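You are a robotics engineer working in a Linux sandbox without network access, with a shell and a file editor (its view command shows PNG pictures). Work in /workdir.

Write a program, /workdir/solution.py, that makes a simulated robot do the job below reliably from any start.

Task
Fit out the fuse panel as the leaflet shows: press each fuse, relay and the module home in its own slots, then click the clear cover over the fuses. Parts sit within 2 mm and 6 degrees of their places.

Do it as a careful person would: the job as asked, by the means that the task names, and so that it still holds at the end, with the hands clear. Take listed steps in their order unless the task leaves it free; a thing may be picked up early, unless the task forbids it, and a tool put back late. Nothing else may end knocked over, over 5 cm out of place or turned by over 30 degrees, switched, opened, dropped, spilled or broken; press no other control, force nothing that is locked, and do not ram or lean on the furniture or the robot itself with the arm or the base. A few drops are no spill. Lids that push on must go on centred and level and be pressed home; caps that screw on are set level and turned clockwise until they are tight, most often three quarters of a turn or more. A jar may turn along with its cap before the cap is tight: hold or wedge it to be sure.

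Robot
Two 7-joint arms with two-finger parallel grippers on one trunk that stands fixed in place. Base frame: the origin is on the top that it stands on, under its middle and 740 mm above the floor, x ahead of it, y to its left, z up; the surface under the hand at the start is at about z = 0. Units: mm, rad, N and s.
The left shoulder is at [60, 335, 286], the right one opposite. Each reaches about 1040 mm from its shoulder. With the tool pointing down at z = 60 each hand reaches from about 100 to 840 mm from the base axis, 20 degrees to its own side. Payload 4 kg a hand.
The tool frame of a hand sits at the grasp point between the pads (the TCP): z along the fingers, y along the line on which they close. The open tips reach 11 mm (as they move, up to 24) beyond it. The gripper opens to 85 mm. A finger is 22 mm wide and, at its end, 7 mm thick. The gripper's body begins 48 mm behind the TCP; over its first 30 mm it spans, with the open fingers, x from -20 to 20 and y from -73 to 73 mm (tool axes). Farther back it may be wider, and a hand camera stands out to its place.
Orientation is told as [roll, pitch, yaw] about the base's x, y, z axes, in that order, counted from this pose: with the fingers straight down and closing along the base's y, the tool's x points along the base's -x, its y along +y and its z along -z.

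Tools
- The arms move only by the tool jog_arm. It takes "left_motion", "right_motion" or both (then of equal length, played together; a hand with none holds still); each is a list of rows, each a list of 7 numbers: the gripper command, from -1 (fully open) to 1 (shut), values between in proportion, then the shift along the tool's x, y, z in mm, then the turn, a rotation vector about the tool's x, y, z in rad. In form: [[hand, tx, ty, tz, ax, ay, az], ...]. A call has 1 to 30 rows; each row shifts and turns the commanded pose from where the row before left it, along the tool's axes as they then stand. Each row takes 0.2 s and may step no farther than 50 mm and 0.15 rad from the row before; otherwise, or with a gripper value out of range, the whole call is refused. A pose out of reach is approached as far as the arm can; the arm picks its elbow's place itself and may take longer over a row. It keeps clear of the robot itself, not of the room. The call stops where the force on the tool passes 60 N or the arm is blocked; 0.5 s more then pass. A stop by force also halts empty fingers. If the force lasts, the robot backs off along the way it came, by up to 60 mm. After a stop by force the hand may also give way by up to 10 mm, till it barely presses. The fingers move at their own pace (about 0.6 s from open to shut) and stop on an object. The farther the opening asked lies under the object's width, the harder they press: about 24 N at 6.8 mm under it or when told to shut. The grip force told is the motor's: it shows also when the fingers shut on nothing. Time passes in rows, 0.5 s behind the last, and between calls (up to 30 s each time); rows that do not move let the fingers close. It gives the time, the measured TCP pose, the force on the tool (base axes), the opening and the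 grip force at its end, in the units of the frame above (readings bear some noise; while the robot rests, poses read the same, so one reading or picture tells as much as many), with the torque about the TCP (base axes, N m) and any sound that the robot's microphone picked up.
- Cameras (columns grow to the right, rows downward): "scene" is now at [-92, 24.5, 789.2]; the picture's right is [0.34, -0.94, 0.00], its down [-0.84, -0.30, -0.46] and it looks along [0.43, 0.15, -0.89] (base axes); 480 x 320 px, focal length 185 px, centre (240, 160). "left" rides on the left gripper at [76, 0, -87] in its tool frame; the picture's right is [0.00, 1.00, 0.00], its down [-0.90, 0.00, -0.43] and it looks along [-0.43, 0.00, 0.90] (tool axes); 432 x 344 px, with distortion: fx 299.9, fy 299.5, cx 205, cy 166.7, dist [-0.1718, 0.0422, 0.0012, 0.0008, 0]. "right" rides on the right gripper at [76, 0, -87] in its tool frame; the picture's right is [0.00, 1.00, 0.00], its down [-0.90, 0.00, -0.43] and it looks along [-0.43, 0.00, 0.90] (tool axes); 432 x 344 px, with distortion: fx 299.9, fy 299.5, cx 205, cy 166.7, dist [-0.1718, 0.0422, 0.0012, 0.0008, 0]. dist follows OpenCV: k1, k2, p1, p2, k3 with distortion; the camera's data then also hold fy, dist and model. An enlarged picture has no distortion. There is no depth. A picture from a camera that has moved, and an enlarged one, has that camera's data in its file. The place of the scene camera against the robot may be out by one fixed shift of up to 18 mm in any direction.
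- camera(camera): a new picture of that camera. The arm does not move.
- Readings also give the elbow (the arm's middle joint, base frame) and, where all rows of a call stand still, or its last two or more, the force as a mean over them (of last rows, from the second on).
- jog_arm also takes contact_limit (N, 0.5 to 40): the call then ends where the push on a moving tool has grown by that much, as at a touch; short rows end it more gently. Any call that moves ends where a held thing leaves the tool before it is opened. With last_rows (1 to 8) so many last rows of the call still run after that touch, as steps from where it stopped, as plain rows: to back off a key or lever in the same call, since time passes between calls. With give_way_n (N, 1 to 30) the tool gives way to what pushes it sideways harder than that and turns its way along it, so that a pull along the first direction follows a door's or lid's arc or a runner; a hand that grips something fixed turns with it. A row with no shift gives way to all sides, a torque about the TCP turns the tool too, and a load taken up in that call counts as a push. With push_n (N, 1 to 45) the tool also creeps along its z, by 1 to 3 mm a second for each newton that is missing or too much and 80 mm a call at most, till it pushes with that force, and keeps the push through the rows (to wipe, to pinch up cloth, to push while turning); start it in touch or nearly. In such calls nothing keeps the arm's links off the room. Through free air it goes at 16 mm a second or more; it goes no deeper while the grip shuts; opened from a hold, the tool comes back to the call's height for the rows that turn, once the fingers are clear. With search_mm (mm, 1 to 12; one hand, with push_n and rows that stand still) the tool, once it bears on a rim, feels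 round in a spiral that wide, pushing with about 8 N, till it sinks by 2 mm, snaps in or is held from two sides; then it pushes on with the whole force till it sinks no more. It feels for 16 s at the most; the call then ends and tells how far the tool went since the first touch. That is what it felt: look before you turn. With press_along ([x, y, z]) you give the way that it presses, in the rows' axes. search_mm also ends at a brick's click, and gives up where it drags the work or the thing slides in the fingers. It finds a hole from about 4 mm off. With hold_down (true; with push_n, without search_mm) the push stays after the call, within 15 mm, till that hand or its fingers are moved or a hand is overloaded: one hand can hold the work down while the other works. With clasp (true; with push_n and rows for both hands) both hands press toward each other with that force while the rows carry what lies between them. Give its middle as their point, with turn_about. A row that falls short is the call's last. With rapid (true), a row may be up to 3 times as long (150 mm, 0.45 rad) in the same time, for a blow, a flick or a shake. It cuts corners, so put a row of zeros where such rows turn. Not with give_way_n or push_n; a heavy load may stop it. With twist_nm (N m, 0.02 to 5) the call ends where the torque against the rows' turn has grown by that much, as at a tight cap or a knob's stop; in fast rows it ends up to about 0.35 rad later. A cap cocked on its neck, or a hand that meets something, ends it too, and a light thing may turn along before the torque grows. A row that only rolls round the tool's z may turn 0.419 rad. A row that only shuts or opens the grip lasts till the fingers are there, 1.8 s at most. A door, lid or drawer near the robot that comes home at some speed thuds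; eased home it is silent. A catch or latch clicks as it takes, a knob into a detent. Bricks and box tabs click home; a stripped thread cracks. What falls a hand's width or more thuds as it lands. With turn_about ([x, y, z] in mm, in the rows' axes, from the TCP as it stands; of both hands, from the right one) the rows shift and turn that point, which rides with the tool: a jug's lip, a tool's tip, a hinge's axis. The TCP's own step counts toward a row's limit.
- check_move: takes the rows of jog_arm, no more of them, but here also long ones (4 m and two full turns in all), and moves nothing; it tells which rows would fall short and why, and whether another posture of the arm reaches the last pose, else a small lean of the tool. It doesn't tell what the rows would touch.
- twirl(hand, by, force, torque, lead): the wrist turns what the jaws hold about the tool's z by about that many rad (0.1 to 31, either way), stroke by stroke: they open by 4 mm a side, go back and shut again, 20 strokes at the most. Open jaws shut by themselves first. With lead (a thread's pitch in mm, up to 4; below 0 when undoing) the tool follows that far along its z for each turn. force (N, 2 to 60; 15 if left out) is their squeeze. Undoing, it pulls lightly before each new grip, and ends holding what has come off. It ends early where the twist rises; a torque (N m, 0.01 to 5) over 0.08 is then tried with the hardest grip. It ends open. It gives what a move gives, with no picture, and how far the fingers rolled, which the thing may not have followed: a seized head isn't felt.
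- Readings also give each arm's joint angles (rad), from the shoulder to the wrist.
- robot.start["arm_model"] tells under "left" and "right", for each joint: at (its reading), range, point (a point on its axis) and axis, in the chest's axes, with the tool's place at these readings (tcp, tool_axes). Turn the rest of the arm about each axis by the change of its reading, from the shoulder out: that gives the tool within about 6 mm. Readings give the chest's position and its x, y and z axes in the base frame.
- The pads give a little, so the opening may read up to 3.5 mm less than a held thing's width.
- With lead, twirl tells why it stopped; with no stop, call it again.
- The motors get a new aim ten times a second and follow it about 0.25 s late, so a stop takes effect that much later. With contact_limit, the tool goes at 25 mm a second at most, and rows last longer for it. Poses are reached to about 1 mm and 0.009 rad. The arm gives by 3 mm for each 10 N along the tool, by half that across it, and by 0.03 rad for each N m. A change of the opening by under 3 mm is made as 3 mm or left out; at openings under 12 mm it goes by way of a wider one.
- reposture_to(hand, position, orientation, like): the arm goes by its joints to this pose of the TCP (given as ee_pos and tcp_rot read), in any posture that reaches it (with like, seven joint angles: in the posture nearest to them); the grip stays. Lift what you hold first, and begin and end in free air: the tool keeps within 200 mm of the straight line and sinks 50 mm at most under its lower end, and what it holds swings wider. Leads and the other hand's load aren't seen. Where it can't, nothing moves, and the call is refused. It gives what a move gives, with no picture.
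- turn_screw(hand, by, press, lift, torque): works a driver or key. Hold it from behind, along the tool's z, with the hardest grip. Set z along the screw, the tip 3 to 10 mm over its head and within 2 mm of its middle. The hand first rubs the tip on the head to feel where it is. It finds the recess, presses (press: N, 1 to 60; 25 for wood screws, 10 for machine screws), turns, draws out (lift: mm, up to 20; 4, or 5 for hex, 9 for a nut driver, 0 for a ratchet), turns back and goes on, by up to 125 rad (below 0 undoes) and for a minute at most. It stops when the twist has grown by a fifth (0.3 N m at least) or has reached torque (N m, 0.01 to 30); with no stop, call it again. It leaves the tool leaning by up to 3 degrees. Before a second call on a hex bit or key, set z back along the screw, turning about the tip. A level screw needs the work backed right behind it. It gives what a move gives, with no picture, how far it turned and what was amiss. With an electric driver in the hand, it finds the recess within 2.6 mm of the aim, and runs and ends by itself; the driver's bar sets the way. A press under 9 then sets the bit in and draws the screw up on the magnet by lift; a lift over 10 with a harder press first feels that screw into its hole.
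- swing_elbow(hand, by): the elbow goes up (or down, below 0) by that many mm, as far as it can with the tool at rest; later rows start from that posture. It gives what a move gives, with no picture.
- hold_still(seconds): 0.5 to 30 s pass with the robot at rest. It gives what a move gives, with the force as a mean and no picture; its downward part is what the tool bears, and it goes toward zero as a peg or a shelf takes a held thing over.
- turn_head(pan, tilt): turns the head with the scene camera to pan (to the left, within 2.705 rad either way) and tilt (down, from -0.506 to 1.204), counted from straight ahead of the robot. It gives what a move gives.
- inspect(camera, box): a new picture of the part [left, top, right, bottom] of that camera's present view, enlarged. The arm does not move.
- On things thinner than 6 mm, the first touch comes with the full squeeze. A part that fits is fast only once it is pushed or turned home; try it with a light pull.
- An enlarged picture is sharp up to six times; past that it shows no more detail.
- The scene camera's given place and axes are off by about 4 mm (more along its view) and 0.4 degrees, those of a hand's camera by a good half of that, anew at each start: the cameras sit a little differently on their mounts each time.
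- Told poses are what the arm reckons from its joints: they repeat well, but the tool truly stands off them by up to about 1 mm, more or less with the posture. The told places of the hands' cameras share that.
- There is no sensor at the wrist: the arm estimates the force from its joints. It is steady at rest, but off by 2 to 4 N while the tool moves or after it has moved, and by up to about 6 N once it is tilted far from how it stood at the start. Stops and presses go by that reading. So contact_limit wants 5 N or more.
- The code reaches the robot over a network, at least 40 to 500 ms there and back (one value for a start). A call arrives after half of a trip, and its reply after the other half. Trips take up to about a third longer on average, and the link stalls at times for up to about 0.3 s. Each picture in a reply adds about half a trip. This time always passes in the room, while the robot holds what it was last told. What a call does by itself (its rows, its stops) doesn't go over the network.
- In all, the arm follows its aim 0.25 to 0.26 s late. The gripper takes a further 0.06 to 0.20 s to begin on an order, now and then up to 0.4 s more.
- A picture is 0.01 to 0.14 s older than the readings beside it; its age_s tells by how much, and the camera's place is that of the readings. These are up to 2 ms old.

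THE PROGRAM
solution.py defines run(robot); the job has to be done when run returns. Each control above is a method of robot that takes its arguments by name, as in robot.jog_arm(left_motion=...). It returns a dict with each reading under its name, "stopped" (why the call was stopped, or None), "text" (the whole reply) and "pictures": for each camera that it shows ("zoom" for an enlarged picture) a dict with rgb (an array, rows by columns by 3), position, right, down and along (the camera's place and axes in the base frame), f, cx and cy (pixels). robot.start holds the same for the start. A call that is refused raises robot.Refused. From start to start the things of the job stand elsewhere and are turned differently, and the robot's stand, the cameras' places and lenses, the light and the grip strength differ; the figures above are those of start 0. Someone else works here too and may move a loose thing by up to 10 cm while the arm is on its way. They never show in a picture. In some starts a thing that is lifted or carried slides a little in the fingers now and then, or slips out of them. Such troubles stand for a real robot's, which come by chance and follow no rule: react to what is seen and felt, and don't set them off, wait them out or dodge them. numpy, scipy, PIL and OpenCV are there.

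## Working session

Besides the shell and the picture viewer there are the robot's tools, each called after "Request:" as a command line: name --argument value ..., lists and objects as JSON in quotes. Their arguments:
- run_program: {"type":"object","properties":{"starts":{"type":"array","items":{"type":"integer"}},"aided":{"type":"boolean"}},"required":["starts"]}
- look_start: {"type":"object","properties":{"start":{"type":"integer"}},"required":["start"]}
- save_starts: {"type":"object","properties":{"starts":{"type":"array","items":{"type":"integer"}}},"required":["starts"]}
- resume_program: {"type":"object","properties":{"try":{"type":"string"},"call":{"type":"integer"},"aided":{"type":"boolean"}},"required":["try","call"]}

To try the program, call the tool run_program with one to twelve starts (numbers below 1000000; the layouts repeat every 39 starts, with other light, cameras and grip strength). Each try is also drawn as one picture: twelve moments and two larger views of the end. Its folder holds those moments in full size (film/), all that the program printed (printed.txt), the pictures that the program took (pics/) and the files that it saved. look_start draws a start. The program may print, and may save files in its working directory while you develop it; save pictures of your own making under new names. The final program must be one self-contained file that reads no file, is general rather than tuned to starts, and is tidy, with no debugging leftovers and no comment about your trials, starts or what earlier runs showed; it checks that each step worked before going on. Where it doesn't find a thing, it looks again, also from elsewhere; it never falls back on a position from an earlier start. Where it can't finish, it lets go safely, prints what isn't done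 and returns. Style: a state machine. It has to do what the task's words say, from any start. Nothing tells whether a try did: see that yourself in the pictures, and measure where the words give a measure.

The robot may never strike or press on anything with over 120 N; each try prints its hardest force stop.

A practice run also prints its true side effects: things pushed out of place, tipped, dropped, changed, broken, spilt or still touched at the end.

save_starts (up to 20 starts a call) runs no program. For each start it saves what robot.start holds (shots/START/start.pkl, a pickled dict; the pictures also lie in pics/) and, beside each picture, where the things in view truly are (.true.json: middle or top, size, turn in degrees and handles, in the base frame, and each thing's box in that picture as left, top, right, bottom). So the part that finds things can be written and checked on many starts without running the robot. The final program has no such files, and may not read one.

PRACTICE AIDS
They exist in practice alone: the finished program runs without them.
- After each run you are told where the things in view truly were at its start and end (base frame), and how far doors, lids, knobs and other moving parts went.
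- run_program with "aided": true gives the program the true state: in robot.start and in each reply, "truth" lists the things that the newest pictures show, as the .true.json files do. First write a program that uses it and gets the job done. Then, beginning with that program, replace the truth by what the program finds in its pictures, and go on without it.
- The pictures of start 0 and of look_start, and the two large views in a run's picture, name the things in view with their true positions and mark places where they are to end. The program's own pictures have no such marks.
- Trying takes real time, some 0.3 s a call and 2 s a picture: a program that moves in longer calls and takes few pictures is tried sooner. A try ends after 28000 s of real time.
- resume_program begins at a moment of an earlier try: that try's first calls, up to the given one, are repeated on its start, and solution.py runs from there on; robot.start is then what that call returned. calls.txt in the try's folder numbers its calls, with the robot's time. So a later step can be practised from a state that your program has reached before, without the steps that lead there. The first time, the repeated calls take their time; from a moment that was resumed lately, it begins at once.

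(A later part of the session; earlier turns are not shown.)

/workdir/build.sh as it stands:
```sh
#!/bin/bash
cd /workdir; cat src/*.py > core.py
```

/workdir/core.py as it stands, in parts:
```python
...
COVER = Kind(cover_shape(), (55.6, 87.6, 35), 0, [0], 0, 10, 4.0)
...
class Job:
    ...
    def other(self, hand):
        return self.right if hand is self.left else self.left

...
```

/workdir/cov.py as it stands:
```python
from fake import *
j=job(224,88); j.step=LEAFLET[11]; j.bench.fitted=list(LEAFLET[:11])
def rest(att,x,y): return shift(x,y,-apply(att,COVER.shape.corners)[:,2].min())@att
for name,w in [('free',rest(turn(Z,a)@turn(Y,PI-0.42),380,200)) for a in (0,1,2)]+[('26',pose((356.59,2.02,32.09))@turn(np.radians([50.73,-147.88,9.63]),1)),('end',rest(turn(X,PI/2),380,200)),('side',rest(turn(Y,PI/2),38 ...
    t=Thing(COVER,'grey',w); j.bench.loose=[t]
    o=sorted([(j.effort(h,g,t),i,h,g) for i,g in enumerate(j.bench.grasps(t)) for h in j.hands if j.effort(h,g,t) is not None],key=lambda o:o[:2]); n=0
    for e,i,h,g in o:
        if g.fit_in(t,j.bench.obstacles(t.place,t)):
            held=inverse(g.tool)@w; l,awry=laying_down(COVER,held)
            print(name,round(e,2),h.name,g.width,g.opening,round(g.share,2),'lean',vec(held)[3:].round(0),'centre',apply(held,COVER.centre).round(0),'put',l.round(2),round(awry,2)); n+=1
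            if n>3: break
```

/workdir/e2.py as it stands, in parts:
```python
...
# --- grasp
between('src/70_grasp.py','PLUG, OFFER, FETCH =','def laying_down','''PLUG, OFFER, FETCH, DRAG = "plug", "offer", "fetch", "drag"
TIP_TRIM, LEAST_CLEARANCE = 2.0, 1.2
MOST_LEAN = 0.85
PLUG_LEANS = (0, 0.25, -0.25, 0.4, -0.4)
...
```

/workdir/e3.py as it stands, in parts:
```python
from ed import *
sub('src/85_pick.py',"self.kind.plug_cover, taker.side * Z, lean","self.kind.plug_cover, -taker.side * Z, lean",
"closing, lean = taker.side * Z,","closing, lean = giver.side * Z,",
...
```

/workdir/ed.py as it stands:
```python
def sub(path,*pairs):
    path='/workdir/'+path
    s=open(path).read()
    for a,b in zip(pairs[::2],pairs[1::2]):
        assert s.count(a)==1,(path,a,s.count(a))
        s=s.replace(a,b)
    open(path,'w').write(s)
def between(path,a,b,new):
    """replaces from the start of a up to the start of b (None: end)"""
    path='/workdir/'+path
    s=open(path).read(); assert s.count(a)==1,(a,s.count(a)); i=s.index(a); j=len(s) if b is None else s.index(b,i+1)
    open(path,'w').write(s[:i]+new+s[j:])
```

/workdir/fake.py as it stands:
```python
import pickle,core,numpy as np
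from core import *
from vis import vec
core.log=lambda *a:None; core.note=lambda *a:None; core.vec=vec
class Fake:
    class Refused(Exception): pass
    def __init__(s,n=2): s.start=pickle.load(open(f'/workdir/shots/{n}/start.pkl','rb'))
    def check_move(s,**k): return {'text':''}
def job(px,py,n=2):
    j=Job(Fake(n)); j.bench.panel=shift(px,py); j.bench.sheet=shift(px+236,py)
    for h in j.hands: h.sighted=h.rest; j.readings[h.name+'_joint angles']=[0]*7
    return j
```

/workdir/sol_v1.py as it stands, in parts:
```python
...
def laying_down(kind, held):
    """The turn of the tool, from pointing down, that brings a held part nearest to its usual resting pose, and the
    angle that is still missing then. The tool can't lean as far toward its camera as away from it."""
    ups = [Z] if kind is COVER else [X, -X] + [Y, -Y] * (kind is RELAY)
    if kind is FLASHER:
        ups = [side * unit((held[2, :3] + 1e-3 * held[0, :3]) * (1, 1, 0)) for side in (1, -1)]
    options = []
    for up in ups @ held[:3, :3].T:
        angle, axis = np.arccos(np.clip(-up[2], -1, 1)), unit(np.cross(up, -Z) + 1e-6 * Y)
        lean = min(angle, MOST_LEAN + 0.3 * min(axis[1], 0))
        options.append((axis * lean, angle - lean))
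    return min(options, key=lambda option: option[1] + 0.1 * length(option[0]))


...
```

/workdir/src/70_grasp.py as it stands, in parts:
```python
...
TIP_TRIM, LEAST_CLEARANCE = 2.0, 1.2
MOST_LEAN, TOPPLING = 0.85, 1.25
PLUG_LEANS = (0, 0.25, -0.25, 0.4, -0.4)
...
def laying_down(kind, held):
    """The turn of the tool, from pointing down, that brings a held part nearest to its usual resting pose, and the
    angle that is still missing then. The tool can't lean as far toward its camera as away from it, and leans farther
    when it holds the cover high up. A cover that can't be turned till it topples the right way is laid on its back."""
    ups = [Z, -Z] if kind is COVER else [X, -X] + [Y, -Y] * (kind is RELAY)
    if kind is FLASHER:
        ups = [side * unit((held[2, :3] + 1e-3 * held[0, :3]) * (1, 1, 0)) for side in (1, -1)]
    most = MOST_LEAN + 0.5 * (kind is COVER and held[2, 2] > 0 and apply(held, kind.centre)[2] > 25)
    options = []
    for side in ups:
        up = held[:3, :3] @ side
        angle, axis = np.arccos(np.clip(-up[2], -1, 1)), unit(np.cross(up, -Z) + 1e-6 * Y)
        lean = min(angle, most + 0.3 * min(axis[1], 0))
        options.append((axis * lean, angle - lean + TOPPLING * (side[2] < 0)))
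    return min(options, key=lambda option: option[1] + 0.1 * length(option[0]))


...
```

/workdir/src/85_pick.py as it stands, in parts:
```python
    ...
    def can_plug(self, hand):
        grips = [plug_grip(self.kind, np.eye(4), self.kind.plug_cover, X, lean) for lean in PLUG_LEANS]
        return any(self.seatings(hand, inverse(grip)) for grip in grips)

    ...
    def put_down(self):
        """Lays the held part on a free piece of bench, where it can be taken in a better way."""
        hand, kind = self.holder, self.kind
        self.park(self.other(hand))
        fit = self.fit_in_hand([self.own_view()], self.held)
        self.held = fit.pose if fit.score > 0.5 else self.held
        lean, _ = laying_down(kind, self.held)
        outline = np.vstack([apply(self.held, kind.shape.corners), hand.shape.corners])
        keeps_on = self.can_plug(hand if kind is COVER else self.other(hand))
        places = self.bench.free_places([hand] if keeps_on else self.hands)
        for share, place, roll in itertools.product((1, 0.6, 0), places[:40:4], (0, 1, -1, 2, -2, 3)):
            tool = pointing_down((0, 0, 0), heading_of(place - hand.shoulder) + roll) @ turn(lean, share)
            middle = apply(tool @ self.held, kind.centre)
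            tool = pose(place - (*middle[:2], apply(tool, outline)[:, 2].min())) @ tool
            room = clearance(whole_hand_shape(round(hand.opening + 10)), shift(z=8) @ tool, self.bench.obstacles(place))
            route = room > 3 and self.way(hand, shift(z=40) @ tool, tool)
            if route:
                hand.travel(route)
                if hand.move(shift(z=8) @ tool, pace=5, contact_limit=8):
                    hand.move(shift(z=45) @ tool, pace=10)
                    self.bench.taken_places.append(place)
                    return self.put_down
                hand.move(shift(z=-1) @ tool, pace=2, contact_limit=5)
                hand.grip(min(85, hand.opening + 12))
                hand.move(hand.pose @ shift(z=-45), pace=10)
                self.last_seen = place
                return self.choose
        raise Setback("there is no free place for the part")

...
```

```bash
cd /workdir && cat src/40_models.py src/90_plug.py; ./build.sh; python cov.py
```

```text
# ------------------------------------------------------------------------------------------- the things of the job
# A part's frame lies in the middle of its seating face, z up, x and y along the panel's axes when it is plugged in.

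RELAY_BLADES = ((0, 8.4, X), (0, -8.4, X), (-8.4, 0, X), (8, 0, Y))
FLASHER_BLADES = ((-2, 7.5, X), (-2, -7.5, X), (7, 0, Y))
FUSE_BLADES = ((0, 4.65, Y), (0, -4.65, Y))
MODULE_PLUGS = ((10, 20), (-14, 11))
PANEL_TOP, BLOCK_TOP, BLOCK_PLACE = 22.0, 29.0, (-29, 45)
HOLE_DEPTH, WIDE_SOCKET = 12.0, (-25, -46, PANEL_TOP)


class Kind:
    """What is known of one sort of part: its model, its body's size, how far its contacts reach, the turns about its
    axis in which it may lie, how much of its body the picking and the plugging hand cover, and how far from home its
    seat begins to resist."""

    def __init__(self, shape, size, reach, rolls, pick_cover, plug_cover, stall):
        self.shape, self.size, self.reach, self.rolls = shape, np.array(size, float), reach, rolls
        self.pick_cover, self.plug_cover, self.stall = pick_cover, plug_cover, stall
        self.height = self.size[2]
        self.centre = np.array([0, 0, self.height / 2])
        self.flips = [turn(Z, angle) for angle in ((0, PI) if len(rolls) == 1 else (0,))]
        self.radius = length(shape.corners - self.centre).max()


def with_blades(shape, blades, *measures):
    for x, y, across in blades:
        shape.blade(x, y, across, *measures)
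    return shape


def fuse_shape():
    shape = Shape(0.9).box(4.4, 18.3, 0, 10.2, radius=0.4).box(5.4, 19.1, 10.2, 12.3, radius=0.4)
    return with_blades(shape, FUSE_BLADES, 5.2, 6.5, 0.65, 1.1)


def relay_shape():
    return with_blades(Shape(1.6).box(28, 28, 0, 26, radius=0.8), RELAY_BLADES, 6.3, 11, 0.8, 1.15)


def flasher_shape():
    shape = Shape(1.6, rolling=0.2).cone(15.3, 15.3, 0, 3).cone(15, 15, 3, 32).cone(15, 13, 32, 34)
    return with_blades(shape, FLASHER_BLADES, 6.3, 11, 0.8, 1.15)


def module_shape():
    shape = Shape(2.5).box(24, 58, 0, 44, radius=1.5)
    for y, width in MODULE_PLUGS:
        shape.box(10, width, -11, 0, y=y, radius=0.5, key=True)
    return shape


def cover_shape():
    return Shape(3.0, clear=True).box(55.6, 87.6, 0, 23).box(8, 48, 23, 35, radius=1.0, key=True)


FUSE = Kind(fuse_shape(), (4.4, 18.3, 12.3), 6.5, [0], 5.0, 5.5, 4.7)
RELAY = Kind(relay_shape(), (28, 28, 26), 11, np.arange(4) * PI / 2, 10.5, 13, 5.5)
FLASHER = Kind(flasher_shape(), (30, 30, 34), 11, np.arange(12) * PI / 6, 14, 17, 5.5)
MODULE = Kind(module_shape(), (24, 58, 44), 11, [0, PI], 20, 20, 5.5)
COVER = Kind(cover_shape(), (55.6, 87.6, 35), 0, [0], 0, 10, 4.0)
RIB_SIZE = np.array([8.0, 48.0, 12.0])

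Step = collections.namedtuple("Step", "name kind colour seat")

# The leaflet's steps in their order, with the seats in the panel's frame.
LEAFLET = (
    Step("red fuse (LAMP 10)", FUSE, "red", (-14, 72, BLOCK_TOP)),
    Step("orange fuse (DIAL 5)", FUSE, "orange", (-14, 45, BLOCK_TOP)),
    Step("green fuse (MAIN 30)", FUSE, "green", (-14, 18, BLOCK_TOP)),
    Step("yellow fuse (FAN 20)", FUSE, "yellow", (-40, 72, BLOCK_TOP)),
    Step("blue fuse (IGN 15)", FUSE, "blue", (-40, 45, BLOCK_TOP)),
    Step("purple fuse (TAIL 3)", FUSE, "purple", (-40, 18, BLOCK_TOP)),
    Step("black relay (START)", RELAY, "grey", (33, 72, PANEL_TOP)),
    Step("blue relay (BEAM)", RELAY, "blue", (33, 26, PANEL_TOP)),
    Step("black relay (HORN)", RELAY, "grey", (33, -20, PANEL_TOP)),
    Step("ignition module", MODULE, "orange", (-25, -56, PANEL_TOP)),
    Step("flasher relay", FLASHER, "grey", (33, -70, PANEL_TOP)),
    Step("fuse cover", COVER, "grey", (*BLOCK_PLACE, PANEL_TOP)),
)


def colours_of(kind):
    return {step.colour for step in LEAFLET if step.kind is kind}


def panel_shape():
    """The panel with the mouths of its slots; its frame lies on the bench under its middle, x toward the relays."""
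    shape = Shape(2.0).box(120, 192, 4, PANEL_TOP).box(50, 82, PANEL_TOP, BLOCK_TOP, *BLOCK_PLACE)
    shape.samples[shape.samples[:, 2] < PANEL_TOP - 0.1, 14] = 0
    shape.box(127, 226, 0, 4, radius=1.0, weight=0.1)
    for _, kind, _, (x, y, z) in LEAFLET:
        blades = {FUSE: FUSE_BLADES, RELAY: RELAY_BLADES, FLASHER: FLASHER_BLADES}.get(kind, ())
        wide, narrow = (8.0, 3.6) if kind is FUSE else (8.85, 3.3)
        for blade_x, blade_y, across in blades:
            size = (wide, narrow) if across is X else (narrow, wide)
            shape.mark(*size, z, x + blade_x, y + blade_y, key=True)
        for plug_y, width in MODULE_PLUGS if kind is MODULE else ():
            shape.mark(13.1, width + 2.3, z, x, y + plug_y, key=True)
    return shape


def fixture_shape():
    """The panel, its bolts and the three wooden holders beside it."""
    shape = Shape(3.0).box(120, 192, 4, PANEL_TOP).box(50, 82, PANEL_TOP, BLOCK_TOP, *BLOCK_PLACE).box(127, 226, 0, 4)
    for x, y in itertools.product((-51, 51), (-104.5, 104.5)):
        shape.box(10, 10, 4, 9, x, y)
    return shape.box(108, 108, 0, 14, -10, -200).box(52, 88, 0, 14, 103, -190).box(116, 96, 0, 14, -6, 195)


def surroundings_shape():
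    """The room to keep out of, in the panel's frame: the wire spool, the gearbox station and the window."""
    shape = Shape(12.0).cone(75, 75, 0, 125, 335, 420).box(32, 84, 0, 116, 168, -490).box(50, 110, 0, 25, 168, -490)
    for radius, x, y in ((24, 38, -390), (20, 83, -455), (27, -7, -460)):
        shape.cone(radius, radius, 0, 20, x, y)
    shape.spacing = 2000.0
    return shape.box(300, 520, 0, 25, 90, -775).box(220, 460, 0, 270, 350, -680).box(100, 2400, 0, 900, 480)


def feet_shape():
    """The feet of the head's post and of the two arms."""
    return Shape(10.0).cone(51, 51, -200, 400).cone(46, 46, -200, 400, 60, 330).cone(46, 46, -200, 400, 60, -330)


def leaflet_shape():
    """The leaning sheet; its frame lies in the middle of its foot, x toward its back."""
    return Shape(8.0).solid(rectangle(200, 420, 0, x=100), rectangle(4, 420, 265, x=137))


PANEL, FIXTURE, SURROUNDINGS = panel_shape(), fixture_shape(), surroundings_shape()
BENCH_TOP, FEET, SHEET = Shape(2000.0).box(3000, 3000, -50, 0), feet_shape(), leaflet_shape()


# ------------------------------------------------------------------------------------------------------ the gripper

PAD_HALF, PAD_ROUND = 11.0, 5.2
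CAMERA_MOUNT = frame((76, 0, -87), Y, (-0.4302, 0, 0.9027))


def tip_depth(opening):
    """How far the fingertips reach beyond the TCP."""
    return np.sqrt(58.1 ** 2 - (opening / 2 - 5.2) ** 2) - 33.5


def fingertip(opening, lean, onto=16):
    """The tool's pose in a frame that lies under its lowest point, z down, when it leans about its closing line. The
    frame moves from the pads' middle toward their lower corner by `onto` mm for each rad of lean."""
    foot = np.clip(-onto * lean, -PAD_HALF, PAD_HALF)
    overhang = (PAD_HALF - abs(foot)) * abs(np.sin(lean))
    return shift(z=-overhang) @ turn(Y, lean) @ shift(-foot, 0, -tip_depth(opening))


def add_hand(shape, opening):
    """Adds the pads' backings, the knuckles, the gripper's body, the camera and the wrist."""
    tip = tip_depth(opening)
    shape.spacing = 4.0
    for side in (-1, 1):
        shape.box(15, 7.5, tip - 37.5, tip - 6, y=side * (opening / 2 + 10.4), weight=0)
        shape.box(39, 28, tip - 62, tip - 35, y=side * (opening / 2 + 17), weight=0)
    shape.spacing = 12.0
    shape.box(40, 132, -85, -48, weight=0).box(76, 76, -150, -78, weight=0).box(88, 88, -330, -150, weight=0)
    return shape


@functools.lru_cache(maxsize=64)
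def pad_shape(opening):
    """The hand as a camera sees it: only the pads have edges to be fitted."""
    tip, shape = tip_depth(opening), Shape(1.2)
    arc = [(PAD_HALF + PAD_ROUND * (np.cos(a) - 1), tip + PAD_ROUND * (np.sin(a) - 1))
           for a in np.linspace(0, PI / 2, 7)]
    outline = [(PAD_HALF, tip - 37.45)] + arc + [(-x, z) for x, z in arc[::-1]] + [(-PAD_HALF, tip - 37.45)]
    for side, layer in itertools.product((-1, 1), ((0.1, 1.6), (1.6, 6.7))):
        shape.solid(*([(x, side * (opening / 2 + depth), z) for x, z in outline] for depth in layer), smooth=True)
    heel = shape.samples[:, 2] < tip - 37.4
    shape.samples[heel, 13] = 0
    shape.samples[heel & (shape.samples[:, 0] < PAD_HALF - 0.1), 14] = 0
    return add_hand(shape, opening)


@functools.lru_cache(maxsize=64)
def hand_shape(opening, trim=0.0):
    """The room that the hand takes up, with its fingertips shorter by `trim`."""
    tip, shape = tip_depth(opening), Shape(2.0)
    for side in (-1, 1):
        shape.box(2 * PAD_HALF, 6.7, tip - 37.45, tip - trim, y=side * (opening / 2 + 3.35))
    return add_hand(shape, opening)


@functools.lru_cache(maxsize=64)
def whole_hand_shape(opening, trim=0.0):
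    return copy.deepcopy(hand_shape(opening, trim)).box(66, 50, -128, -72, x=68)

    # ----------------------------------------------------------------------------------------------------- plugging

    def refit_panel(self, hand):
        standing = [(thing.kind.shape, thing.pose) for thing in self.bench.things]
        view = hand.look(self.seat[:3, 3], 75 if self.kind in (MODULE, COVER) else 45,
                         [*standing, (self.kind.shape, hand.pose @ self.held)])
        level = pose(self.bench.panel[:3, 3] * (1, 1, 0)) @ turn(Z, heading_of(self.bench.panel[:3, 0]))
        fit = max((refine(PANEL, [view], shift(x, y) @ self.bench.panel, (2, 2, 0.3, 0.002, 0.002, 0.005), 2.0, level)
                   for x, y in itertools.product((0, -2, 2), repeat=2)), key=lambda fit: fit.merit)
        note("panel", fit, view, PANEL, self.bench.panel)
        if fit.score < 0.45:
            raise Setback("the panel is not where it was")
        self.bench.panel = fit.pose

    def has_slid(self):
        """Whether the part's edges have left the places where they were when it was measured."""
        view = self.own_view()
        fit = Fit(self.kind.shape, [view], self.own_fit.pose)
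        note(f"own c={fit.cross_score:.2f}/{self.own_fit.cross_score:.2f}", fit, view, self.kind.shape, self.own_fit.pose)
        return fit.cross_score < 0.55 * self.own_fit.cross_score

    def plug(self):
        """Lines the part up over its seat and pushes it in."""
        hand, kind = self.holder, self.kind
        clear = kind.reach or BLOCK_TOP - PANEL_TOP + FUSE.height
        seats = self.seatings(hand, self.held)
        if not seats:
            raise Setback("the hand does not reach the seat with the part held so")
        flip = inverse(self.seat) @ seats[0]

        def tool_at(height):
            return self.seat @ shift(z=height) @ flip @ inverse(self.held)

        self.plug_tries += 1
        self.send(hand, tool_at(clear + 25))
        for gap in (9, 2.5):
            if self.plug_tries < 3 and self.has_slid():
                hand.move(tool_at(clear + 25))
                return self.show
            self.refit_panel(hand)
            if hand.move(tool_at(clear + gap), pace=5, contact_limit=8):
                raise Setback("something is in the way over the seat")
        grip_depth = apply(inverse(self.held), hand.shape.corners)[:, 2].min()
        if grip_depth > kind.height - 2.5 or self.held[2, 2] > -0.8 or clearance(
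                hand.shape, tool_at(1), self.bench.low_obstacles(self.seat[:3, 3])) < 0:
            raise Setback("the part sits badly in the fingers")
        hand.locate()
        log("off", vec(inverse(flip) @ inverse(self.seat) @ hand.pose @ self.held), kind.height - grip_depth, hand.joints)
        hand.heard = []
        hand.press(tool_at(0), kind.stall, (17, 21, 25))
        if not hand.snapped and not self.stands_in_seat():
            hand.move(shift(z=clear + 10) @ hand.pose, pace=5)
            if self.plug_tries > 3 or not hand.is_holding:
                raise Setback("the part does not go into its slots")
            return self.show
        hand.grip(max(13, hand.opening + 5))
        hand.move(hand.pose @ shift(z=-kind.height - 6), pace=8)
        return self.press_home

    def stands_in_seat(self):
        """Whether the held part has gone so far into its slots that it will stay there by itself."""
        hand, kind = self.holder, self.kind
        view = self.own_view().moved(inverse(self.seat) @ hand.pose, [(PANEL, pose(-np.array(self.step.seat)))])
        now = inverse(self.seat) @ hand.pose @ self.held
        heading = turn(Z, round(heading_of(now[:3, 0]) / PI) * PI)
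        fits = [refine(kind.shape, [view], shift(z=height) @ heading, (0.3, 0.3, 2, 0.02, 0.02, 0.01), 1.5)
                for height in np.arange(0, 13, 2.0)]
        fit = max(fits, key=lambda fit: fit.score)
        note("stands", fit, view, kind.shape)
        return fit.score > 0.5 and fit.pose[2, 3] < (3.0 if kind is FUSE else kind.stall + 2)

    def press_home(self):
        """Presses on the part's top with shut fingers and feels whether it is all the way down."""
        hand, kind = self.holder, self.kind
        self.last_seen = self.seat[:3, 3]
        top = pointing_down(apply(self.seat, Z * (kind.height - 0.8)), heading_of(hand.pose[:3, 0]))
        top = top @ fingertip(0, np.arcsin(hand.pose[2, 0]), 50)
        hand.move(shift(z=kind.stall + 6) @ top)
        hand.grip(0)
        hand.move(shift(z=-4) @ top, pace=2, contact_limit=5)
        height = hand.pose[2, 3] - top[2, 3]
        log("touch", height, hand.heard)
        if -2.5 < height < kind.stall + 4:
            hand.press(top, max(height, 0), (25, 32, 40))
            height = hand.pose[2, 3] - top[2, 3]
        hand.move(shift(z=30) @ top)
        log("pressed", height, hand.heard)
        if abs(height) > (2.5 if hand.snapped else 1.0):
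            raise Setback("the part is not home")
        self.bench.fitted.append(self.step)
        return self.choose

    # ------------------------------------------------------------------------------------------- when things go wrong

    def recover(self):
        """Frees the hands; lays a held part down, and has a part that was lost or missed looked for anew."""
        if self.bench.panel is None or self.step is None:
            return self.survey if self.bench.panel is not None else self.prepare
        keeper = self.holder if self.holder and self.thing is None and self.holder.is_holding else None
        if self.holder and not keeper and self.thing is None and self.holder.asked_opening == 0:
            self.last_seen = self.holder.pose[:3, 3]
        for hand in self.hands:
            if hand is not keeper and not hand.is_at(hand.rest):
                hand.grip(max(hand.asked_opening, hand.opening + 6))
                hand.move(hand.pose @ shift(z=-45), pace=10)
        if self.thing in self.bench.loose:
            self.bench.loose.remove(self.thing)
        self.thing, self.holder = None, keeper
        if keeper and self.setbacks_in_a_row < 5:
            keeper.move(shift(z=25) @ keeper.pose, pace=10)
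            return self.put_down
        if keeper:
            keeper.set_down()
            self.last_seen = keeper.pose[:3, 3]
        return self.choose

    def finish(self):
        """Lets go, takes the hands away and tells what is left undone."""
        for hand in self.hands:
            try:
                if hand.is_holding:
                    hand.set_down()
                self.park(hand)
            except (Setback, self.robot.Refused) as setback:
                print(f"the {hand.name} hand could not be parked: {setback}")
        undone = [step.name for step in LEAFLET if step not in self.bench.fitted]
        print("Not done: " + ", ".join(undone) if undone else "The fuse panel is fitted out.")
        log("END", undone, self.readings["time_s"], [(t["name"], t["centre"][2]) for t in self.robot.truth.values() if "cover" in t["name"]])


def run(robot):
    Job(robot).run()


NAMES = {FUSE: "fuse", RELAY: "relay", FLASHER: "flasher", MODULE: "module", COVER: "cover"}
free 22.52 right 55.6 67.6 0.48 lean [ -0.   0. -90.] centre [ 0. -0. 15.] put [-0.  0.  0.] 1.25
free 22.52 right 55.6 67.6 0.48 lean [ 0.  0. 90.] centre [ 0.  0. 15.] put [0. 0. 0.] 1.25
free 23.05 right 55.6 67.6 0.48 lean [ -0.   0. -90.] centre [26. -0. 15.] put [-0.  0.  0.] 1.25
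free 23.05 right 55.6 67.6 0.48 lean [ 0.  0. 90.] centre [-26.   0.  15.] put [0. 0. 0.] 1.25
free 22.38 right 55.6 67.6 0.48 lean [  0.  -0. -90.] centre [ 0.  0. 15.] put [0. 0. 0.] 1.25
free 22.38 right 55.6 67.6 0.48 lean [-0. -0. 90.] centre [-0. -0. 15.] put [-0.  0.  0.] 1.25
free 22.6 left 55.6 67.6 0.48 lean [  0.  -0. -90.] centre [ 0.  0. 15.] put [0. 0. 0.] 1.25
free 22.6 left 55.6 67.6 0.48 lean [-0. -0. 90.] centre [-0. -0. 15.] put [-0.  0.  0.] 1.25
free 22.37 left 55.6 67.6 0.48 lean [  0.   0. -90.] centre [ 0. -0. 15.] put [-0.  0.  0.] 1.25
free 22.37 left 55.6 67.6 0.48 lean [-0.  0. 90.] centre [-0.  0. 15.] put [0. 0. 0.] 1.25
free 22.5 right 55.6 67.6 0.48 lean [  0.   0. -90.] centre [ 0. -0. 15.] put [-0.  0.  0.] 1.25
free 22.5 right 55.6 67.6 0.48 lean [-0.  0. 90.] centre [-0.  0. 15.] put [0. 0. 0.] 1.25
26 22.36 left 55.6 67.6 0.4 lean [  0.  -0. -90.] centre [ 0.  0. 17.] put [0. 0. 0.] 1.25
26 22.36 left 55.6 67.6 0.4 lean [-0. -0. 90.] centre [-0. -0. 17.] put [-0.  0.  0.] 1.25
26 22.53 right 55.6 67.6 0.4 lean [  0.  -0. -90.] centre [ 0.  0. 17.] put [0. 0. 0.] 1.25
26 22.53 right 55.6 67.6 0.4 lean [-0. -0. 90.] centre [-0. -0. 17.] put [-0.  0.  0.] 1.25
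end 10.37 left 55.6 67.6 0.26 lean [-100.  100.  -43.] centre [ 5.  0. 13.] put [0.   0.82 0.  ] 0.0
end 10.38 right 55.6 67.6 0.26 lean [-100.  100.  -43.] centre [ 5.  0. 13.] put [0.   0.82 0.  ] 0.0
end 10.96 left 55.6 67.6 0.26 lean [-100.  100.  -43.] centre [13.  0.  6.] put [0.   0.82 0.  ] 0.0
end 10.97 right 55.6 67.6 0.26 lean [-100.  100.  -43.] centre [13.  0.  6.] put [0.   0.82 0.  ] 0.0
side 15.23 left 35.0 47.0 0.48 lean [-69. -69. -69.] centre [ 0.  0. 14.] put [-0.85  0.    0.  ] 0.72
side 15.23 left 35.0 47.0 0.48 lean [ 69. -69.  69.] centre [ 0.  0. 14.] put [0.85 0.   0.  ] 0.72
side 15.51 right 35.0 47.0 0.48 lean [-69. -69. -69.] centre [ 0.  0. 14.] put [-0.85  0.    0.  ] 0.72
side 15.51 right 35.0 47.0 0.48 lean [ 69. -69.  69.] centre [ 0.  0. 14.] put [0.85 0.   0.  ] 0.72
```

```bash
cd /workdir && python - <<'E'
from ed import *
sub('src/70_grasp.py',
'''angle that is still missing then. The tool can't lean as far toward its camera as away from it, and leans farther
    when it holds the cover high up. A cover that can't be turned till it topples the right way is laid on its back."""
    ups = [Z, -Z] if kind is COVER''',
'''angle that is still missing then. The tool can't lean as far toward its camera as away from it, and leans farther
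    when it holds the cover high up: a cover that lay on its back then ends upright or at least on end."""
    ups = [Z] if kind is COVER''',
"angle - lean + TOPPLING * (side[2] < 0)))","angle - lean))",
"MOST_LEAN, TOPPLING = 0.85, 1.25","MOST_LEAN = 0.85")
sub('src/85_pick.py',
"keeps_on = self.can_plug(hand if kind is COVER else self.other(hand))",
"keeps_on = self.rounds[self.step] < 3 and self.can_plug(hand if kind is COVER else self.other(hand))")
E
./build.sh; python cov.py; cat src/50_hand.py
```

```text
free 24.51 left 55.6 60.1 0.38 lean [34. 34. 85.] centre [-11.  -0.  35.] put [-0.    1.35  0.  ] 1.04
free 24.65 right 55.6 60.1 0.38 lean [34. 34. 85.] centre [-11.  -0.  35.] put [-0.    1.35  0.  ] 1.04
free 24.98 left 55.6 60.1 0.25 lean [ 49. -49. -80.] centre [ 1.  0. 43.] put [ 0.   -1.05  0.  ] 0.99
free 25.07 right 55.6 60.1 0.25 lean [ 49. -49. -80.] centre [ 1.  0. 43.] put [ 0.   -1.05  0.  ] 0.99
free 24.76 right 55.6 62.6 0.26 lean [-34.  34. -85.] centre [-8. -0. 38.] put [-0.    1.35  0.  ] 1.04
free 26.63 right 55.6 67.6 0.36 lean [-25.  25. -88.] centre [-15.   0.  31.] put [-0.    1.35  0.  ] 1.24
free 28.0 left 55.6 67.6 0.37 lean [ 27. -27. -87.] centre [14. -0. 32.] put [-0.   -1.05  0.  ] 1.49
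free 28.01 right 55.6 67.6 0.37 lean [ 27. -27. -87.] centre [14. -0. 32.] put [-0.   -1.05  0.  ] 1.49
free 26.57 right 55.6 67.6 0.36 lean [-25.  25. -88.] centre [-15.  -0.  31.] put [0.   1.35 0.  ] 1.24
free 26.68 left 55.6 67.6 0.36 lean [-25.  25. -88.] centre [-15.  -0.  31.] put [0.   1.35 0.  ] 1.24
free 27.98 right 55.6 67.6 0.37 lean [-27. -27.  87.] centre [14.  0. 32.] put [-0.   -1.05  0.  ] 1.49
free 28.04 right 55.6 60.1 0.37 lean [-36. -36.  85.] centre [10.  0. 36.] put [-0.   -1.05  0.  ] 1.29
26 26.83 right 55.6 67.6 0.34 lean [-25.  25. -88.] centre [-15.   0.  32.] put [-0.    1.35  0.  ] 1.24
26 27.0 left 55.6 67.6 0.34 lean [-25.  25. -88.] centre [-15.   0.  32.] put [-0.    1.35  0.  ] 1.24
26 28.24 right 55.6 60.1 0.34 lean [-27. -27.  87.] centre [13. -0. 33.] put [ 0.   -1.05  0.  ] 1.49
26 28.31 right 55.6 62.6 0.32 lean [-36. -36.  85.] centre [ 9. -0. 37.] put [ 0.   -1.05  0.  ] 1.29
end 10.37 left 55.6 67.6 0.26 lean [-100.  100.  -43.] centre [ 5.  0. 13.] put [0.   0.82 0.  ] 0.0
end 10.38 right 55.6 67.6 0.26 lean [-100.  100.  -43.] centre [ 5.  0. 13.] put [0.   0.82 0.  ] 0.0
end 10.96 left 55.6 67.6 0.26 lean [-100.  100.  -43.] centre [13.  0.  6.] put [0.   0.82 0.  ] 0.0
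end 10.97 right 55.6 67.6 0.26 lean [-100.  100.  -43.] centre [13.  0.  6.] put [0.   0.82 0.  ] 0.0
side 15.23 left 35.0 47.0 0.48 lean [-69. -69. -69.] centre [ 0.  0. 14.] put [-0.85  0.    0.  ] 0.72
side 15.23 left 35.0 47.0 0.48 lean [ 69. -69.  69.] centre [ 0.  0. 14.] put [0.85 0.   0.  ] 0.72
side 15.51 right 35.0 47.0 0.48 lean [-69. -69. -69.] centre [ 0.  0. 14.] put [-0.85  0.    0.  ] 0.72
side 15.51 right 35.0 47.0 0.48 lean [ 69. -69.  69.] centre [ 0.  0. 14.] put [0.85 0.   0.  ] 0.72


# --------------------------------------------------------------------------------------------------------- one hand

WRIST_LENGTH, ARM_LENGTH = 309.5, 722.0
JOINT_STIFFNESS = np.array([1.2e6] * 4 + [3e5] * 3)


class Setback(Exception):
    """A step did not work; the state machine decides how to go on."""


class Hand:
    """One arm with its gripper and camera."""

    def __init__(self, robot, readings, name):
        self.robot, self.readings, self.name = robot, readings, name
        self.side = 1 if name == "left" else -1
        self.shoulder = np.array([60.0, 335.0 * self.side, 286.0])
        self.lens = robot.start["pictures"][name]
        self.mount = CAMERA_MOUNT
        self.asked_opening = 85.0
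        self.sighted = None
        self.heard = []
        self.rest = pointing_down(self.shoulder + (250, 230 * self.side, 60), 0.7 * self.side)

    @property
    def pose(self):
        """The tool's pose. A picture's camera data tell it more exactly than the readings do."""
        if self.sighted is not None:
            return self.sighted
        axes = Rotation.from_euler("xyz", self.readings[self.name + "_tcp_rot"]).as_matrix()
        return pose(self.readings[self.name + "_ee_pos"], axes * (-1, 1, -1))

    @property
    def joints(self):
        return np.array(self.readings[self.name + "_joint angles"])

    @property
    def opening(self):
        return self.readings[self.name + "_grip_width"]

    @property
    def shape(self):
        return hand_shape(round(self.opening, 1))

    @property
    def looks(self):
        return pad_shape(round(self.opening, 1))

    @property
    def is_holding(self):
        return self.asked_opening == 0 and self.opening > 2.5

    @property
    def snapped(self):
        return self.heard[-1:] in (["snap"], ["click"])

    @property
    def give(self):
        """How far, and which way, the tool yields to each newton that pushes it up."""
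        model, bent, joints = self.robot.start["arm_model"][self.name], np.eye(4), []
        for angle, at, point, axis in zip(self.joints, model["at"], np.array(model["point"]), model["axis"]):
            joints.append((apply(bent, point), bent[:3, :3] @ axis))
            bent = bent @ pose(point) @ turn(axis, angle - at) @ pose(-point)
        levers = np.array([np.cross(axis, apply(bent, model["tcp"]) - point) for point, axis in joints])
        return levers.T @ (levers[:, 2] / JOINT_STIFFNESS) + 0.16 * (Z + self.pose[2, 2] * self.pose[:3, 2])

    def motion(self, rows):
        grip = 1 - 2 * self.asked_opening / 85
        return {self.name + "_motion": [[grip] + [float(value) for value in row] for row in rows]}

    def jog(self, rows, **options):
        """Plays the rows and tells why they were stopped, if they were."""
        for first in range(0, len(rows), 30):
            reply = self.robot.jog_arm(**self.motion(rows[first:first + 30]), **options)
            self.readings.update(reply)
            self.sighted = None
            self.heard += re.findall(r"snap|click|pop", "".join(re.findall(r"heard:.*", reply["text"])))
            if reply["stopped"]:
                return reply["stopped"]
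        return None

    def grip(self, opening):
        self.asked_opening = float(np.clip(opening, 0, 85))
        self.jog([np.zeros(6)])

    def move(self, *goals, pace=45.0, **options):
        """Goes through the poses on straight lines, `pace` mm a row at most."""
        return self.jog(rows_through(subdivided([self.pose, *goals], pace)), **options)

    def set_down(self):
        """Lowers what the hand holds till it touches, and lets go."""
        self.move(shift(z=-self.pose[2, 3]) @ self.pose, pace=2.5, contact_limit=6)
        self.grip(self.opening + 12)
        self.move(self.pose @ shift(z=-45), pace=10)

    def press(self, home, stall, forces):
        """Pushes the tool down to `home` against a resistance that begins `stall` mm above it, with one force after
        the other till something snaps, and eases off. The arm's give is made up for, so that the push is straight."""
        give, aim = self.give, self.pose
        path = [shift(z=stall) @ home, pose(Z * stall - give * 12) @ home]
        for force in forces:
            path.append(pose(-give * force) @ home)
            stopped = self.jog(rows_through(subdivided([aim, *path], 3.0)))
            if stopped:
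                raise Setback(f"the push was stopped ({stopped})")
            aim, path = path[-1], []
            log("push", force, vec(inverse(home) @ self.pose)[:3] * (1, 1, -1), self.force, self.heard)
            if self.snapped:
                break
        self.jog(rows_through([aim, self.pose]))

    def bearings(self, tool):
        """A pose told as the wrist's distance and heading from the shoulder, the TCP's height, the turn of the
        wrist and the lean of the tool. Paths that are straight in these keep the joints within their ranges."""
        wrist = apply(tool, -WRIST_LENGTH * Z) - self.shoulder
        lean = unit(np.cross(-Z, tool[:3, 2])) * np.arccos(np.clip(-tool[2, 2], -1, 1))
        roll = wrap(heading_of((turn(lean, -1) @ tool)[:3, 0]) - heading_of(wrist))
        return np.r_[length(wrist[:2]), heading_of(wrist), tool[2, 3], roll, lean]

    def pose_at(self, bearings):
        distance, heading, height, roll = bearings[:4]
        tool = turn(bearings[4:], 1) @ pointing_down((0, 0, 0), heading + roll)
        place = self.shoulder + distance * toward(heading) + WRIST_LENGTH * tool[:3, 2]
        return pose((place[0], place[1], height)) @ tool

    def route(self, goal, height):
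        """The poses of a way that rises to the height, swings round the shoulder and comes down to the goal."""
        start, end = self.bearings(self.pose), self.bearings(goal)
        wound = -self.side * self.joints[6]
        start[3] = wound + wrap(start[3] - wound)
        if abs(end[3] - start[3]) > PI and abs(end[3]) > 3.0:
            end[3] = start[3] + wrap(end[3] - start[3])
        for bearings in (start, end):
            bearings[2] = max(bearings[2], height)
            rise = apply(self.pose_at(bearings), -WRIST_LENGTH * Z)[2] - self.shoulder[2]
            bearings[0] = min(bearings[0], np.sqrt(ARM_LENGTH ** 2 - rise ** 2))
        count = 1 + int(length((end - start) * (0.01, 4, 0, 1.5, 2, 2, 2)))
        return [self.pose_at(start + (end - start) * k / count) for k in range(count + 1)] + [goal]

    def travel(self, route):
        goal = route[-1]
        stopped = self.move(*route)
        if not stopped and not self.is_at(goal):
            stopped = self.move(goal)
        if stopped or not self.is_at(goal):
            raise Setback(f"the {self.name} hand did not get where it was sent ({stopped})")

    def untwist(self):
        """Brings the arm back to its usual posture, elbow up and wrist bent down, while the tool stays where it is."""
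        if self.joints[5] < 0 or np.abs(wrap(self.joints[[2, 4]])).max() > 1.2:
            log("untwist", self.name, self.joints)
            start = self.robot.start[self.name + "_joint angles"]
            like = [float(angle) for angle in (self.joints[0], start[1], 0, start[3], 0, start[5], 0)]
            self.readings.update(self.robot.reposture_to(
                hand=self.name, position=list(self.readings[self.name + "_ee_pos"]),
                orientation=list(self.readings[self.name + "_tcp_rot"]), like=like))
            self.sighted = None
            log("untwisted", self.joints)

    def is_at(self, goal):
        distance, angle = apart(self.pose, goal)
        return distance < 4 and angle < 0.04

    def spans(self, tool, margin=0.0):
        """Whether the arm's length suits a pose."""
        return 250 + margin < length(apply(tool, -WRIST_LENGTH * Z) - self.shoulder) < ARM_LENGTH - margin

    def strain(self, tool):
        """How near a pose takes the arm to being stretched out or folded up (0 to 1)."""
        return abs(length(apply(tool, -WRIST_LENGTH * Z) - self.shoulder) - 470) / 250

    def reaches(self, route):
        """Whether the arm can go through these poses."""
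        try:
            rows = rows_through([self.pose, *route])
            return "fall short" not in self.robot.check_move(**self.motion(rows))["text"]
        except self.robot.Refused:
            return False

    def picture(self, point, radius):
        """An enlarged picture of a ball round a point that is given in the tool's frame."""
        local = apply(inverse(self.mount), point)
        slope = local[:2] / max(local[2], 1)
        spread = min(slope @ slope, 2.0)
        bend = self.lens.get("dist", (0, 0))
        middle = (self.lens["cx"], self.lens["cy"]) + self.lens["f"] * slope * (
            1 + bend[0] * spread + bend[1] * spread ** 2)
        picture = enlarged(self.robot, self.name, middle, self.lens["f"] * radius / max(local[2], 1))
        self.sighted = told_camera(picture) @ inverse(CAMERA_MOUNT)
        return picture

    def locate(self):
        """Learns the tool's exact pose from the data that come with a picture."""
        self.picture((0, 0, 0), 20)

    def look(self, point, radius, blockers=()):
        """A view of a ball round a point, in the base frame."""
        picture = self.picture(apply(inverse(self.pose), point), radius)
        return View(picture, self.pose @ self.mount, [(self.looks, self.pose), *blockers])

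    def look_in_hand(self, point, radius):
        """The same in the tool's frame."""
        return View(self.picture(point, radius), self.mount, [(self.looks, np.eye(4))])

    def calibrate(self):
        """Finds how the camera really sits on the gripper from pictures of the finger pads."""
        count = 0
        for opening in (60, 45, 85):
            self.grip(opening)
            view = View(self.picture((6, 0, 4), opening / 2 + 10), self.mount)
            guesses = [pose(self.mount[:3, 2] * depth) for depth in (-6, -3, 0, 3, 6)]
            fit = search(self.looks, [view], guesses, 2 if count else 8,
                         (4, 4, 4, 0.001, 0.001, 0.003), slide=self.mount[:3, 2])[0]
            if fit.score > 0.55:
                count += 1
                self.mount = turn(rotvec(fit.pose), -1 / count) @ pose(-fit.pose[:3, 3] / count) @ self.mount
        return count > 1


def told_camera(picture):
    return frame(picture["position"], picture["right"], picture["along"])


def enlarged(robot, camera, middle, half_height):
    size = np.array(robot.start["pictures"][camera]["rgb"].shape[1::-1])
    half = size / size[1] * np.clip(half_height, size[1] / 12, size[1] / 2)
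    middle = np.clip(middle, half, size - half)
    box = [int(round(edge)) for edge in np.r_[middle - half, middle + half]]
    return robot.inspect(camera=camera, box=box)["pictures"]["zoom"]


def subdivided(poses, pace):
    """The poses with enough others between them that each step makes a row."""
    steps = [poses[0]]
    for end in poses[1:]:
        start = steps[-1]
        twist, way = rotvec(start[:3, :3].T @ end[:3, :3]), end[:3, 3] - start[:3, 3]
        count = int(np.ceil(max(length(way) / pace, length(twist) / 0.145) - 1e-4))
        steps += [pose(way * k / count) @ start @ turn(twist, k / count) for k in range(1, count + 1)]
    return steps if len(steps) > 1 else steps * 2


def rows_through(poses):
    steps = [inverse(start) @ end for start, end in zip(poses, poses[1:])]
    return [np.r_[step[:3, 3], rotvec(step)] for step in steps]
```

```bash
cd /workdir && cat src/20_shape.py | sed -n 1,117p; cat dev_resume.py; cat devlog.py | head -70
```

```text
# --------------------------------------------------------------------------------------------------- solid models

class Shape:
    """Convex solids and flat marks, with sample points along all their edges. `rolling` tells how freely a round
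    thing may be turned about its z axis; the key edges of a `clear` thing show through it."""

    def __init__(self, spacing, rolling=0.0, clear=False):
        self.spacing, self.rolling, self.clear = spacing, rolling, clear
        self.samples = np.zeros((0, 16))
        self.planes = np.zeros((0, 4))
        self.first_plane = []
        self.corners = np.zeros((0, 3))

    def edge(self, a, b, normal_a, normal_b, radius=0.0, smooth=False, weight=1.0, key=False):
        span = length(b - a)
        count = max(1, int((span - 2 * radius) / self.spacing + 0.51))
        along = radius + (np.arange(count) + 0.5) / count * (span - 2 * radius)
        weight *= min(1.0, span / self.spacing)
        rest = np.r_[(b - a) / span, normal_a, normal_b, radius, smooth, weight, key]
        rows = np.column_stack([a + along[:, None] * (b - a) / span, np.tile(rest, (count, 1))])
        self.samples = np.vstack([self.samples, rows])

    def solid(self, low, high, smooth=False, **style):
        """The hull of two matching rings of corners; a smooth one shows its side edges only as an outline."""
        low, high = np.asarray(low, float), np.asarray(high, float)
        middle = (low.mean(0) + high.mean(0)) / 2
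        lid = np.cross(low[1] - low[0], low[2] - low[1])
        normals = unit(np.vstack([np.cross(np.roll(low, -1, 0) - low, high - low), lid, lid]))
        anchors = np.vstack([low, low[0], high[0]])
        normals *= np.sign(((anchors - middle) * normals).sum(1))[:, None]
        self.first_plane.append(len(self.planes))
        self.planes = np.vstack([self.planes, np.column_stack([normals, (anchors * normals).sum(1)])])
        if style.get("weight", 1) > 0:
            self.corners = np.vstack([self.corners, low, high])
        for i in range(len(low)):
            j = (i + 1) % len(low)
            self.edge(low[i], low[j], normals[i], normals[-2], **style)
            self.edge(high[i], high[j], normals[i], normals[-1], **style)
            self.edge(low[j], high[j], normals[i], normals[j], smooth=smooth, **style)
        return self

    def box(self, size_x, size_y, bottom, top, x=0.0, y=0.0, **style):
        return self.solid(rectangle(size_x, size_y, bottom, x, y), rectangle(size_x, size_y, top, x, y), **style)

    def cone(self, low_radius, high_radius, bottom, top, x=0.0, y=0.0, **style):
        angles = np.arange(28) * 2 * PI / 28
        ring = np.column_stack([np.cos(angles), np.sin(angles), 0 * angles])
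        return self.solid(ring * low_radius + (x, y, bottom), ring * high_radius + (x, y, top), smooth=True, **style)

    def blade(self, x, y, across, width, reach, thickness, bevel):
        """A flat contact that points down from z = 0 and is wide along `across`."""
        half = width / 2
        outline = [(-half, 0), (-half, bevel - reach), (bevel - half, -reach),
                   (half - bevel, -reach), (half, bevel - reach), (half, 0)]
        ring = np.array([(x, y, 0) + across * side + Z * depth for side, depth in outline])
        offset = np.cross(across, Z) * thickness / 2
        return self.solid(ring - offset, ring + offset, key=True)

    def mark(self, size_x, size_y, z, x=0.0, y=0.0, **style):
        ring = rectangle(size_x, size_y, z, x, y)
        for i in range(4):
            self.edge(ring[i - 1], ring[i], Z, Z, **style)
        return self

    @property
    def middle(self):
        return (self.corners.min(0) + self.corners.max(0)) / 2

    def crossings(self, points, ways, margin=0.0):
        """How far along the rays from the points each solid, grown by the margin, is entered and left."""
        slope = ways @ self.planes[:, :3].T
        slope[np.abs(slope) < 1e-9] = 1e-9
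        reach = (self.planes[:, 3] + margin - 0.02 - points @ self.planes[:, :3].T) / slope
        return (np.maximum.reduceat(np.where(slope < 0, reach, 0), self.first_plane, axis=1),
                np.minimum.reduceat(np.where(slope > 0, reach, 1e6), self.first_plane, axis=1))

    def hides(self, points, eye, margin=0.0):
        """Which points are hidden from the eye by the solids."""
        enter, leave = self.crossings(points, unit(eye - points), margin)
        return (np.minimum(leave, length(eye - points)[:, None]) - np.maximum(enter, 0) > 0.01).any(1)

    def clearance(self, points):
        """About how far each point lies outside the solids (below 0: inside)."""
        heights = points @ self.planes[:, :3].T - self.planes[:, 3]
        return np.maximum.reduceat(heights, self.first_plane, axis=1).min(1)

    def seen_from(self, eye):
        """Points, directions, weights and key flags of the edge samples that show from the eye."""
        rows = self.samples[(self.samples[:, 14] > 0)]
        sight = eye - rows[:, :3]
        faces = ((sight * rows[:, 6:9]).sum(1) > 0).astype(int) + ((sight * rows[:, 9:12]).sum(1) > 0)
        keep = (faces == 1) | ((faces == 2) & (rows[:, 13] == 0))
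        keep[keep] = ~self.hides(rows[keep, :3], eye) | (rows[keep, 15] > 0) & self.clear
        rows, sight, outline = rows[keep], sight[keep], faces[keep] == 1
        outward = rows[:, 6:9] + rows[:, 9:12]
        bend = (rows[:, 6:9] * rows[:, 9:12]).sum(1, keepdims=True)
        sideways = unit(np.cross(rows[:, 3:6], sight))
        sideways *= np.sign((sideways * outward).sum(1))[:, None]
        bulge = np.where(outline[:, None], sideways, unit(outward)) - outward / (1 + bend)
        crease = np.where(outline | (bend[:, 0] > 0.999), 1.0, 0.35)
        return rows[:, :3] + rows[:, 12:13] * bulge, rows[:, 3:6], rows[:, 14] * crease, rows[:, 15] > 0


def clearance(shape, where, others):
    """About the least distance from a shape to any of the others, given as pairs of shape and pose."""
    least = 1e3
    for other, there in others:
        across = inverse(there) @ where
        least = min(least, other.clearance(apply(across, shape.samples[:, :3])).min(),
                    shape.clearance(apply(inverse(across), other.samples[:, :3])).min())
    return least


def rectangle(size_x, size_y, z, x=0.0, y=0.0):
    return np.array([(x + i * size_x / 2, y + j * size_y / 2, z) for i, j in ((-1, -1), (1, -1), (1, 1), (-1, 1))])
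import sys,os,pickle; sys.path.insert(0,'/workdir')
import core,devlog
SHOT,DONE,UPTO=92,[0,1,2,3],5
def run(robot):
    st=dict(pickle.load(open(f'/workdir/shots/{SHOT}/start.pkl','rb'))); first=dict(st)
    w=devlog.Wrap(robot); w.start=st
    j=core.Job(w); j.readings.update({k:v for k,v in robot.start.items() if k!='pictures'})
    j.bench.fitted=[core.LEAFLET[i] for i in DONE]
    for s in core.LEAFLET[UPTO:]: j.rounds[s]=99
    j.run()
"""dev logging: Wrap(robot), note(), log()"""
import core,pickle,numpy as np,cv2,time,traceback
from vis import overlay,mont,vec
class Wrap:
    def __init__(s,r): s.r=r; s.start=r.start; s.Refused=r.Refused; s.n=0; s.last=None; s.truth={}; s.see(r.start); ROB.append(s)
    def see(s,r):
        for t in r.get('truth') or []:
            k=t['name']
            if k=='black relay':
                o=[n for n in s.truth if n.startswith(k)]
                near=[n for n in o if np.hypot(*np.subtract(s.truth[n]['centre'],t['centre'])[:2])<20]
                k=near[0] if near else k+str(len(o))
            s.truth[k]=t
    def __getattr__(s,k):
        f=getattr(s.r,k)
        def g(**kw):
            r=f(**kw); s.n+=1; s.last=r
            if r['pictures']: s.see(r)
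            for p in r['pictures'].values(): p['rgb']=np.ascontiguousarray(p['rgb']); PICS.append((s.n+1,p['rgb'])); del PICS[:-12]
            if k=='jog_arm':
                t=r['text']; extra=[l for l in t.split('\n') if not l.startswith(('left','right','time_s','chest','head'))]
                if extra: log('   >',' | '.join(extra)[:260])
            return r
        return g
PICS=[]; DUMP=open('views.pkl','wb'); SH=[]; ROB=[]; LOG=open('log.txt','w'); VIEWS=[]
def log(*a):
    a=[round(float(x),2) if isinstance(x,(float,np.floating)) else x for x in a]
    print(f'[{ROB[0].n}]' if ROB else '',*a,file=LOG,flush=True)
def note(text,fit,view,shape,ref=None):
    log(text,f'#{len(SH)} s={fit.score:.2f} k={fit.key_score:.2f}',vec(fit.pose) if ref is None else vec(core.inverse(ref)@fit.pose))
    n=[n for n,r in PICS if r is view.rgb]
    pickle.dump(dict(i=len(SH),text=text,pic=n[0] if n else None,camera=view.camera,blockers=[(name_of(b),w) for b,w in view.blockers],shape=name_of(shape),pose=fit.pose),DUMP); DUMP.flush()
    SH.append(overlay(view,[(shape,fit.pose)],1.0,f'{len(SH)} {text} {fit.score:.2f}'))
    cv2.imwrite(f'n{len(SH)-1:03d}.jpg',SH[-1],[1,88]); SH[-1]=None
def name_of(b):
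    for k,v in vars(core).items():
        if v is b: return k
        if isinstance(v,core.Kind) and v.shape is b: return k+'.shape'
    return 'hand_shape(%.1f)'%max(0,2*np.abs(b.corners[:,1]).min())
def show(view,items,text=''):
    SH.append(overlay(view,items,1.0,f'{len(SH)} {text}')); cv2.imwrite(f'n{len(SH)-1:03d}.jpg',SH[-1],[1,88])
core.log,core.note,core.vec,core.show=log,note,vec,show
core.print=lambda t: print(t) if t.startswith(('Not done','The fuse')) else None
core.Hand.force=property(lambda s: np.array(s.readings[s.name+"_ft_force"],float))
```

Request:
save_starts --starts '[24,26]'

```text
shots/24: start.pkl, pics/000_scene.true.json, pics/000_right.true.json, pics/000_left.true.json
shots/26: start.pkl, pics/000_scene.true.json, pics/000_right.true.json, pics/000_left.true.json
```

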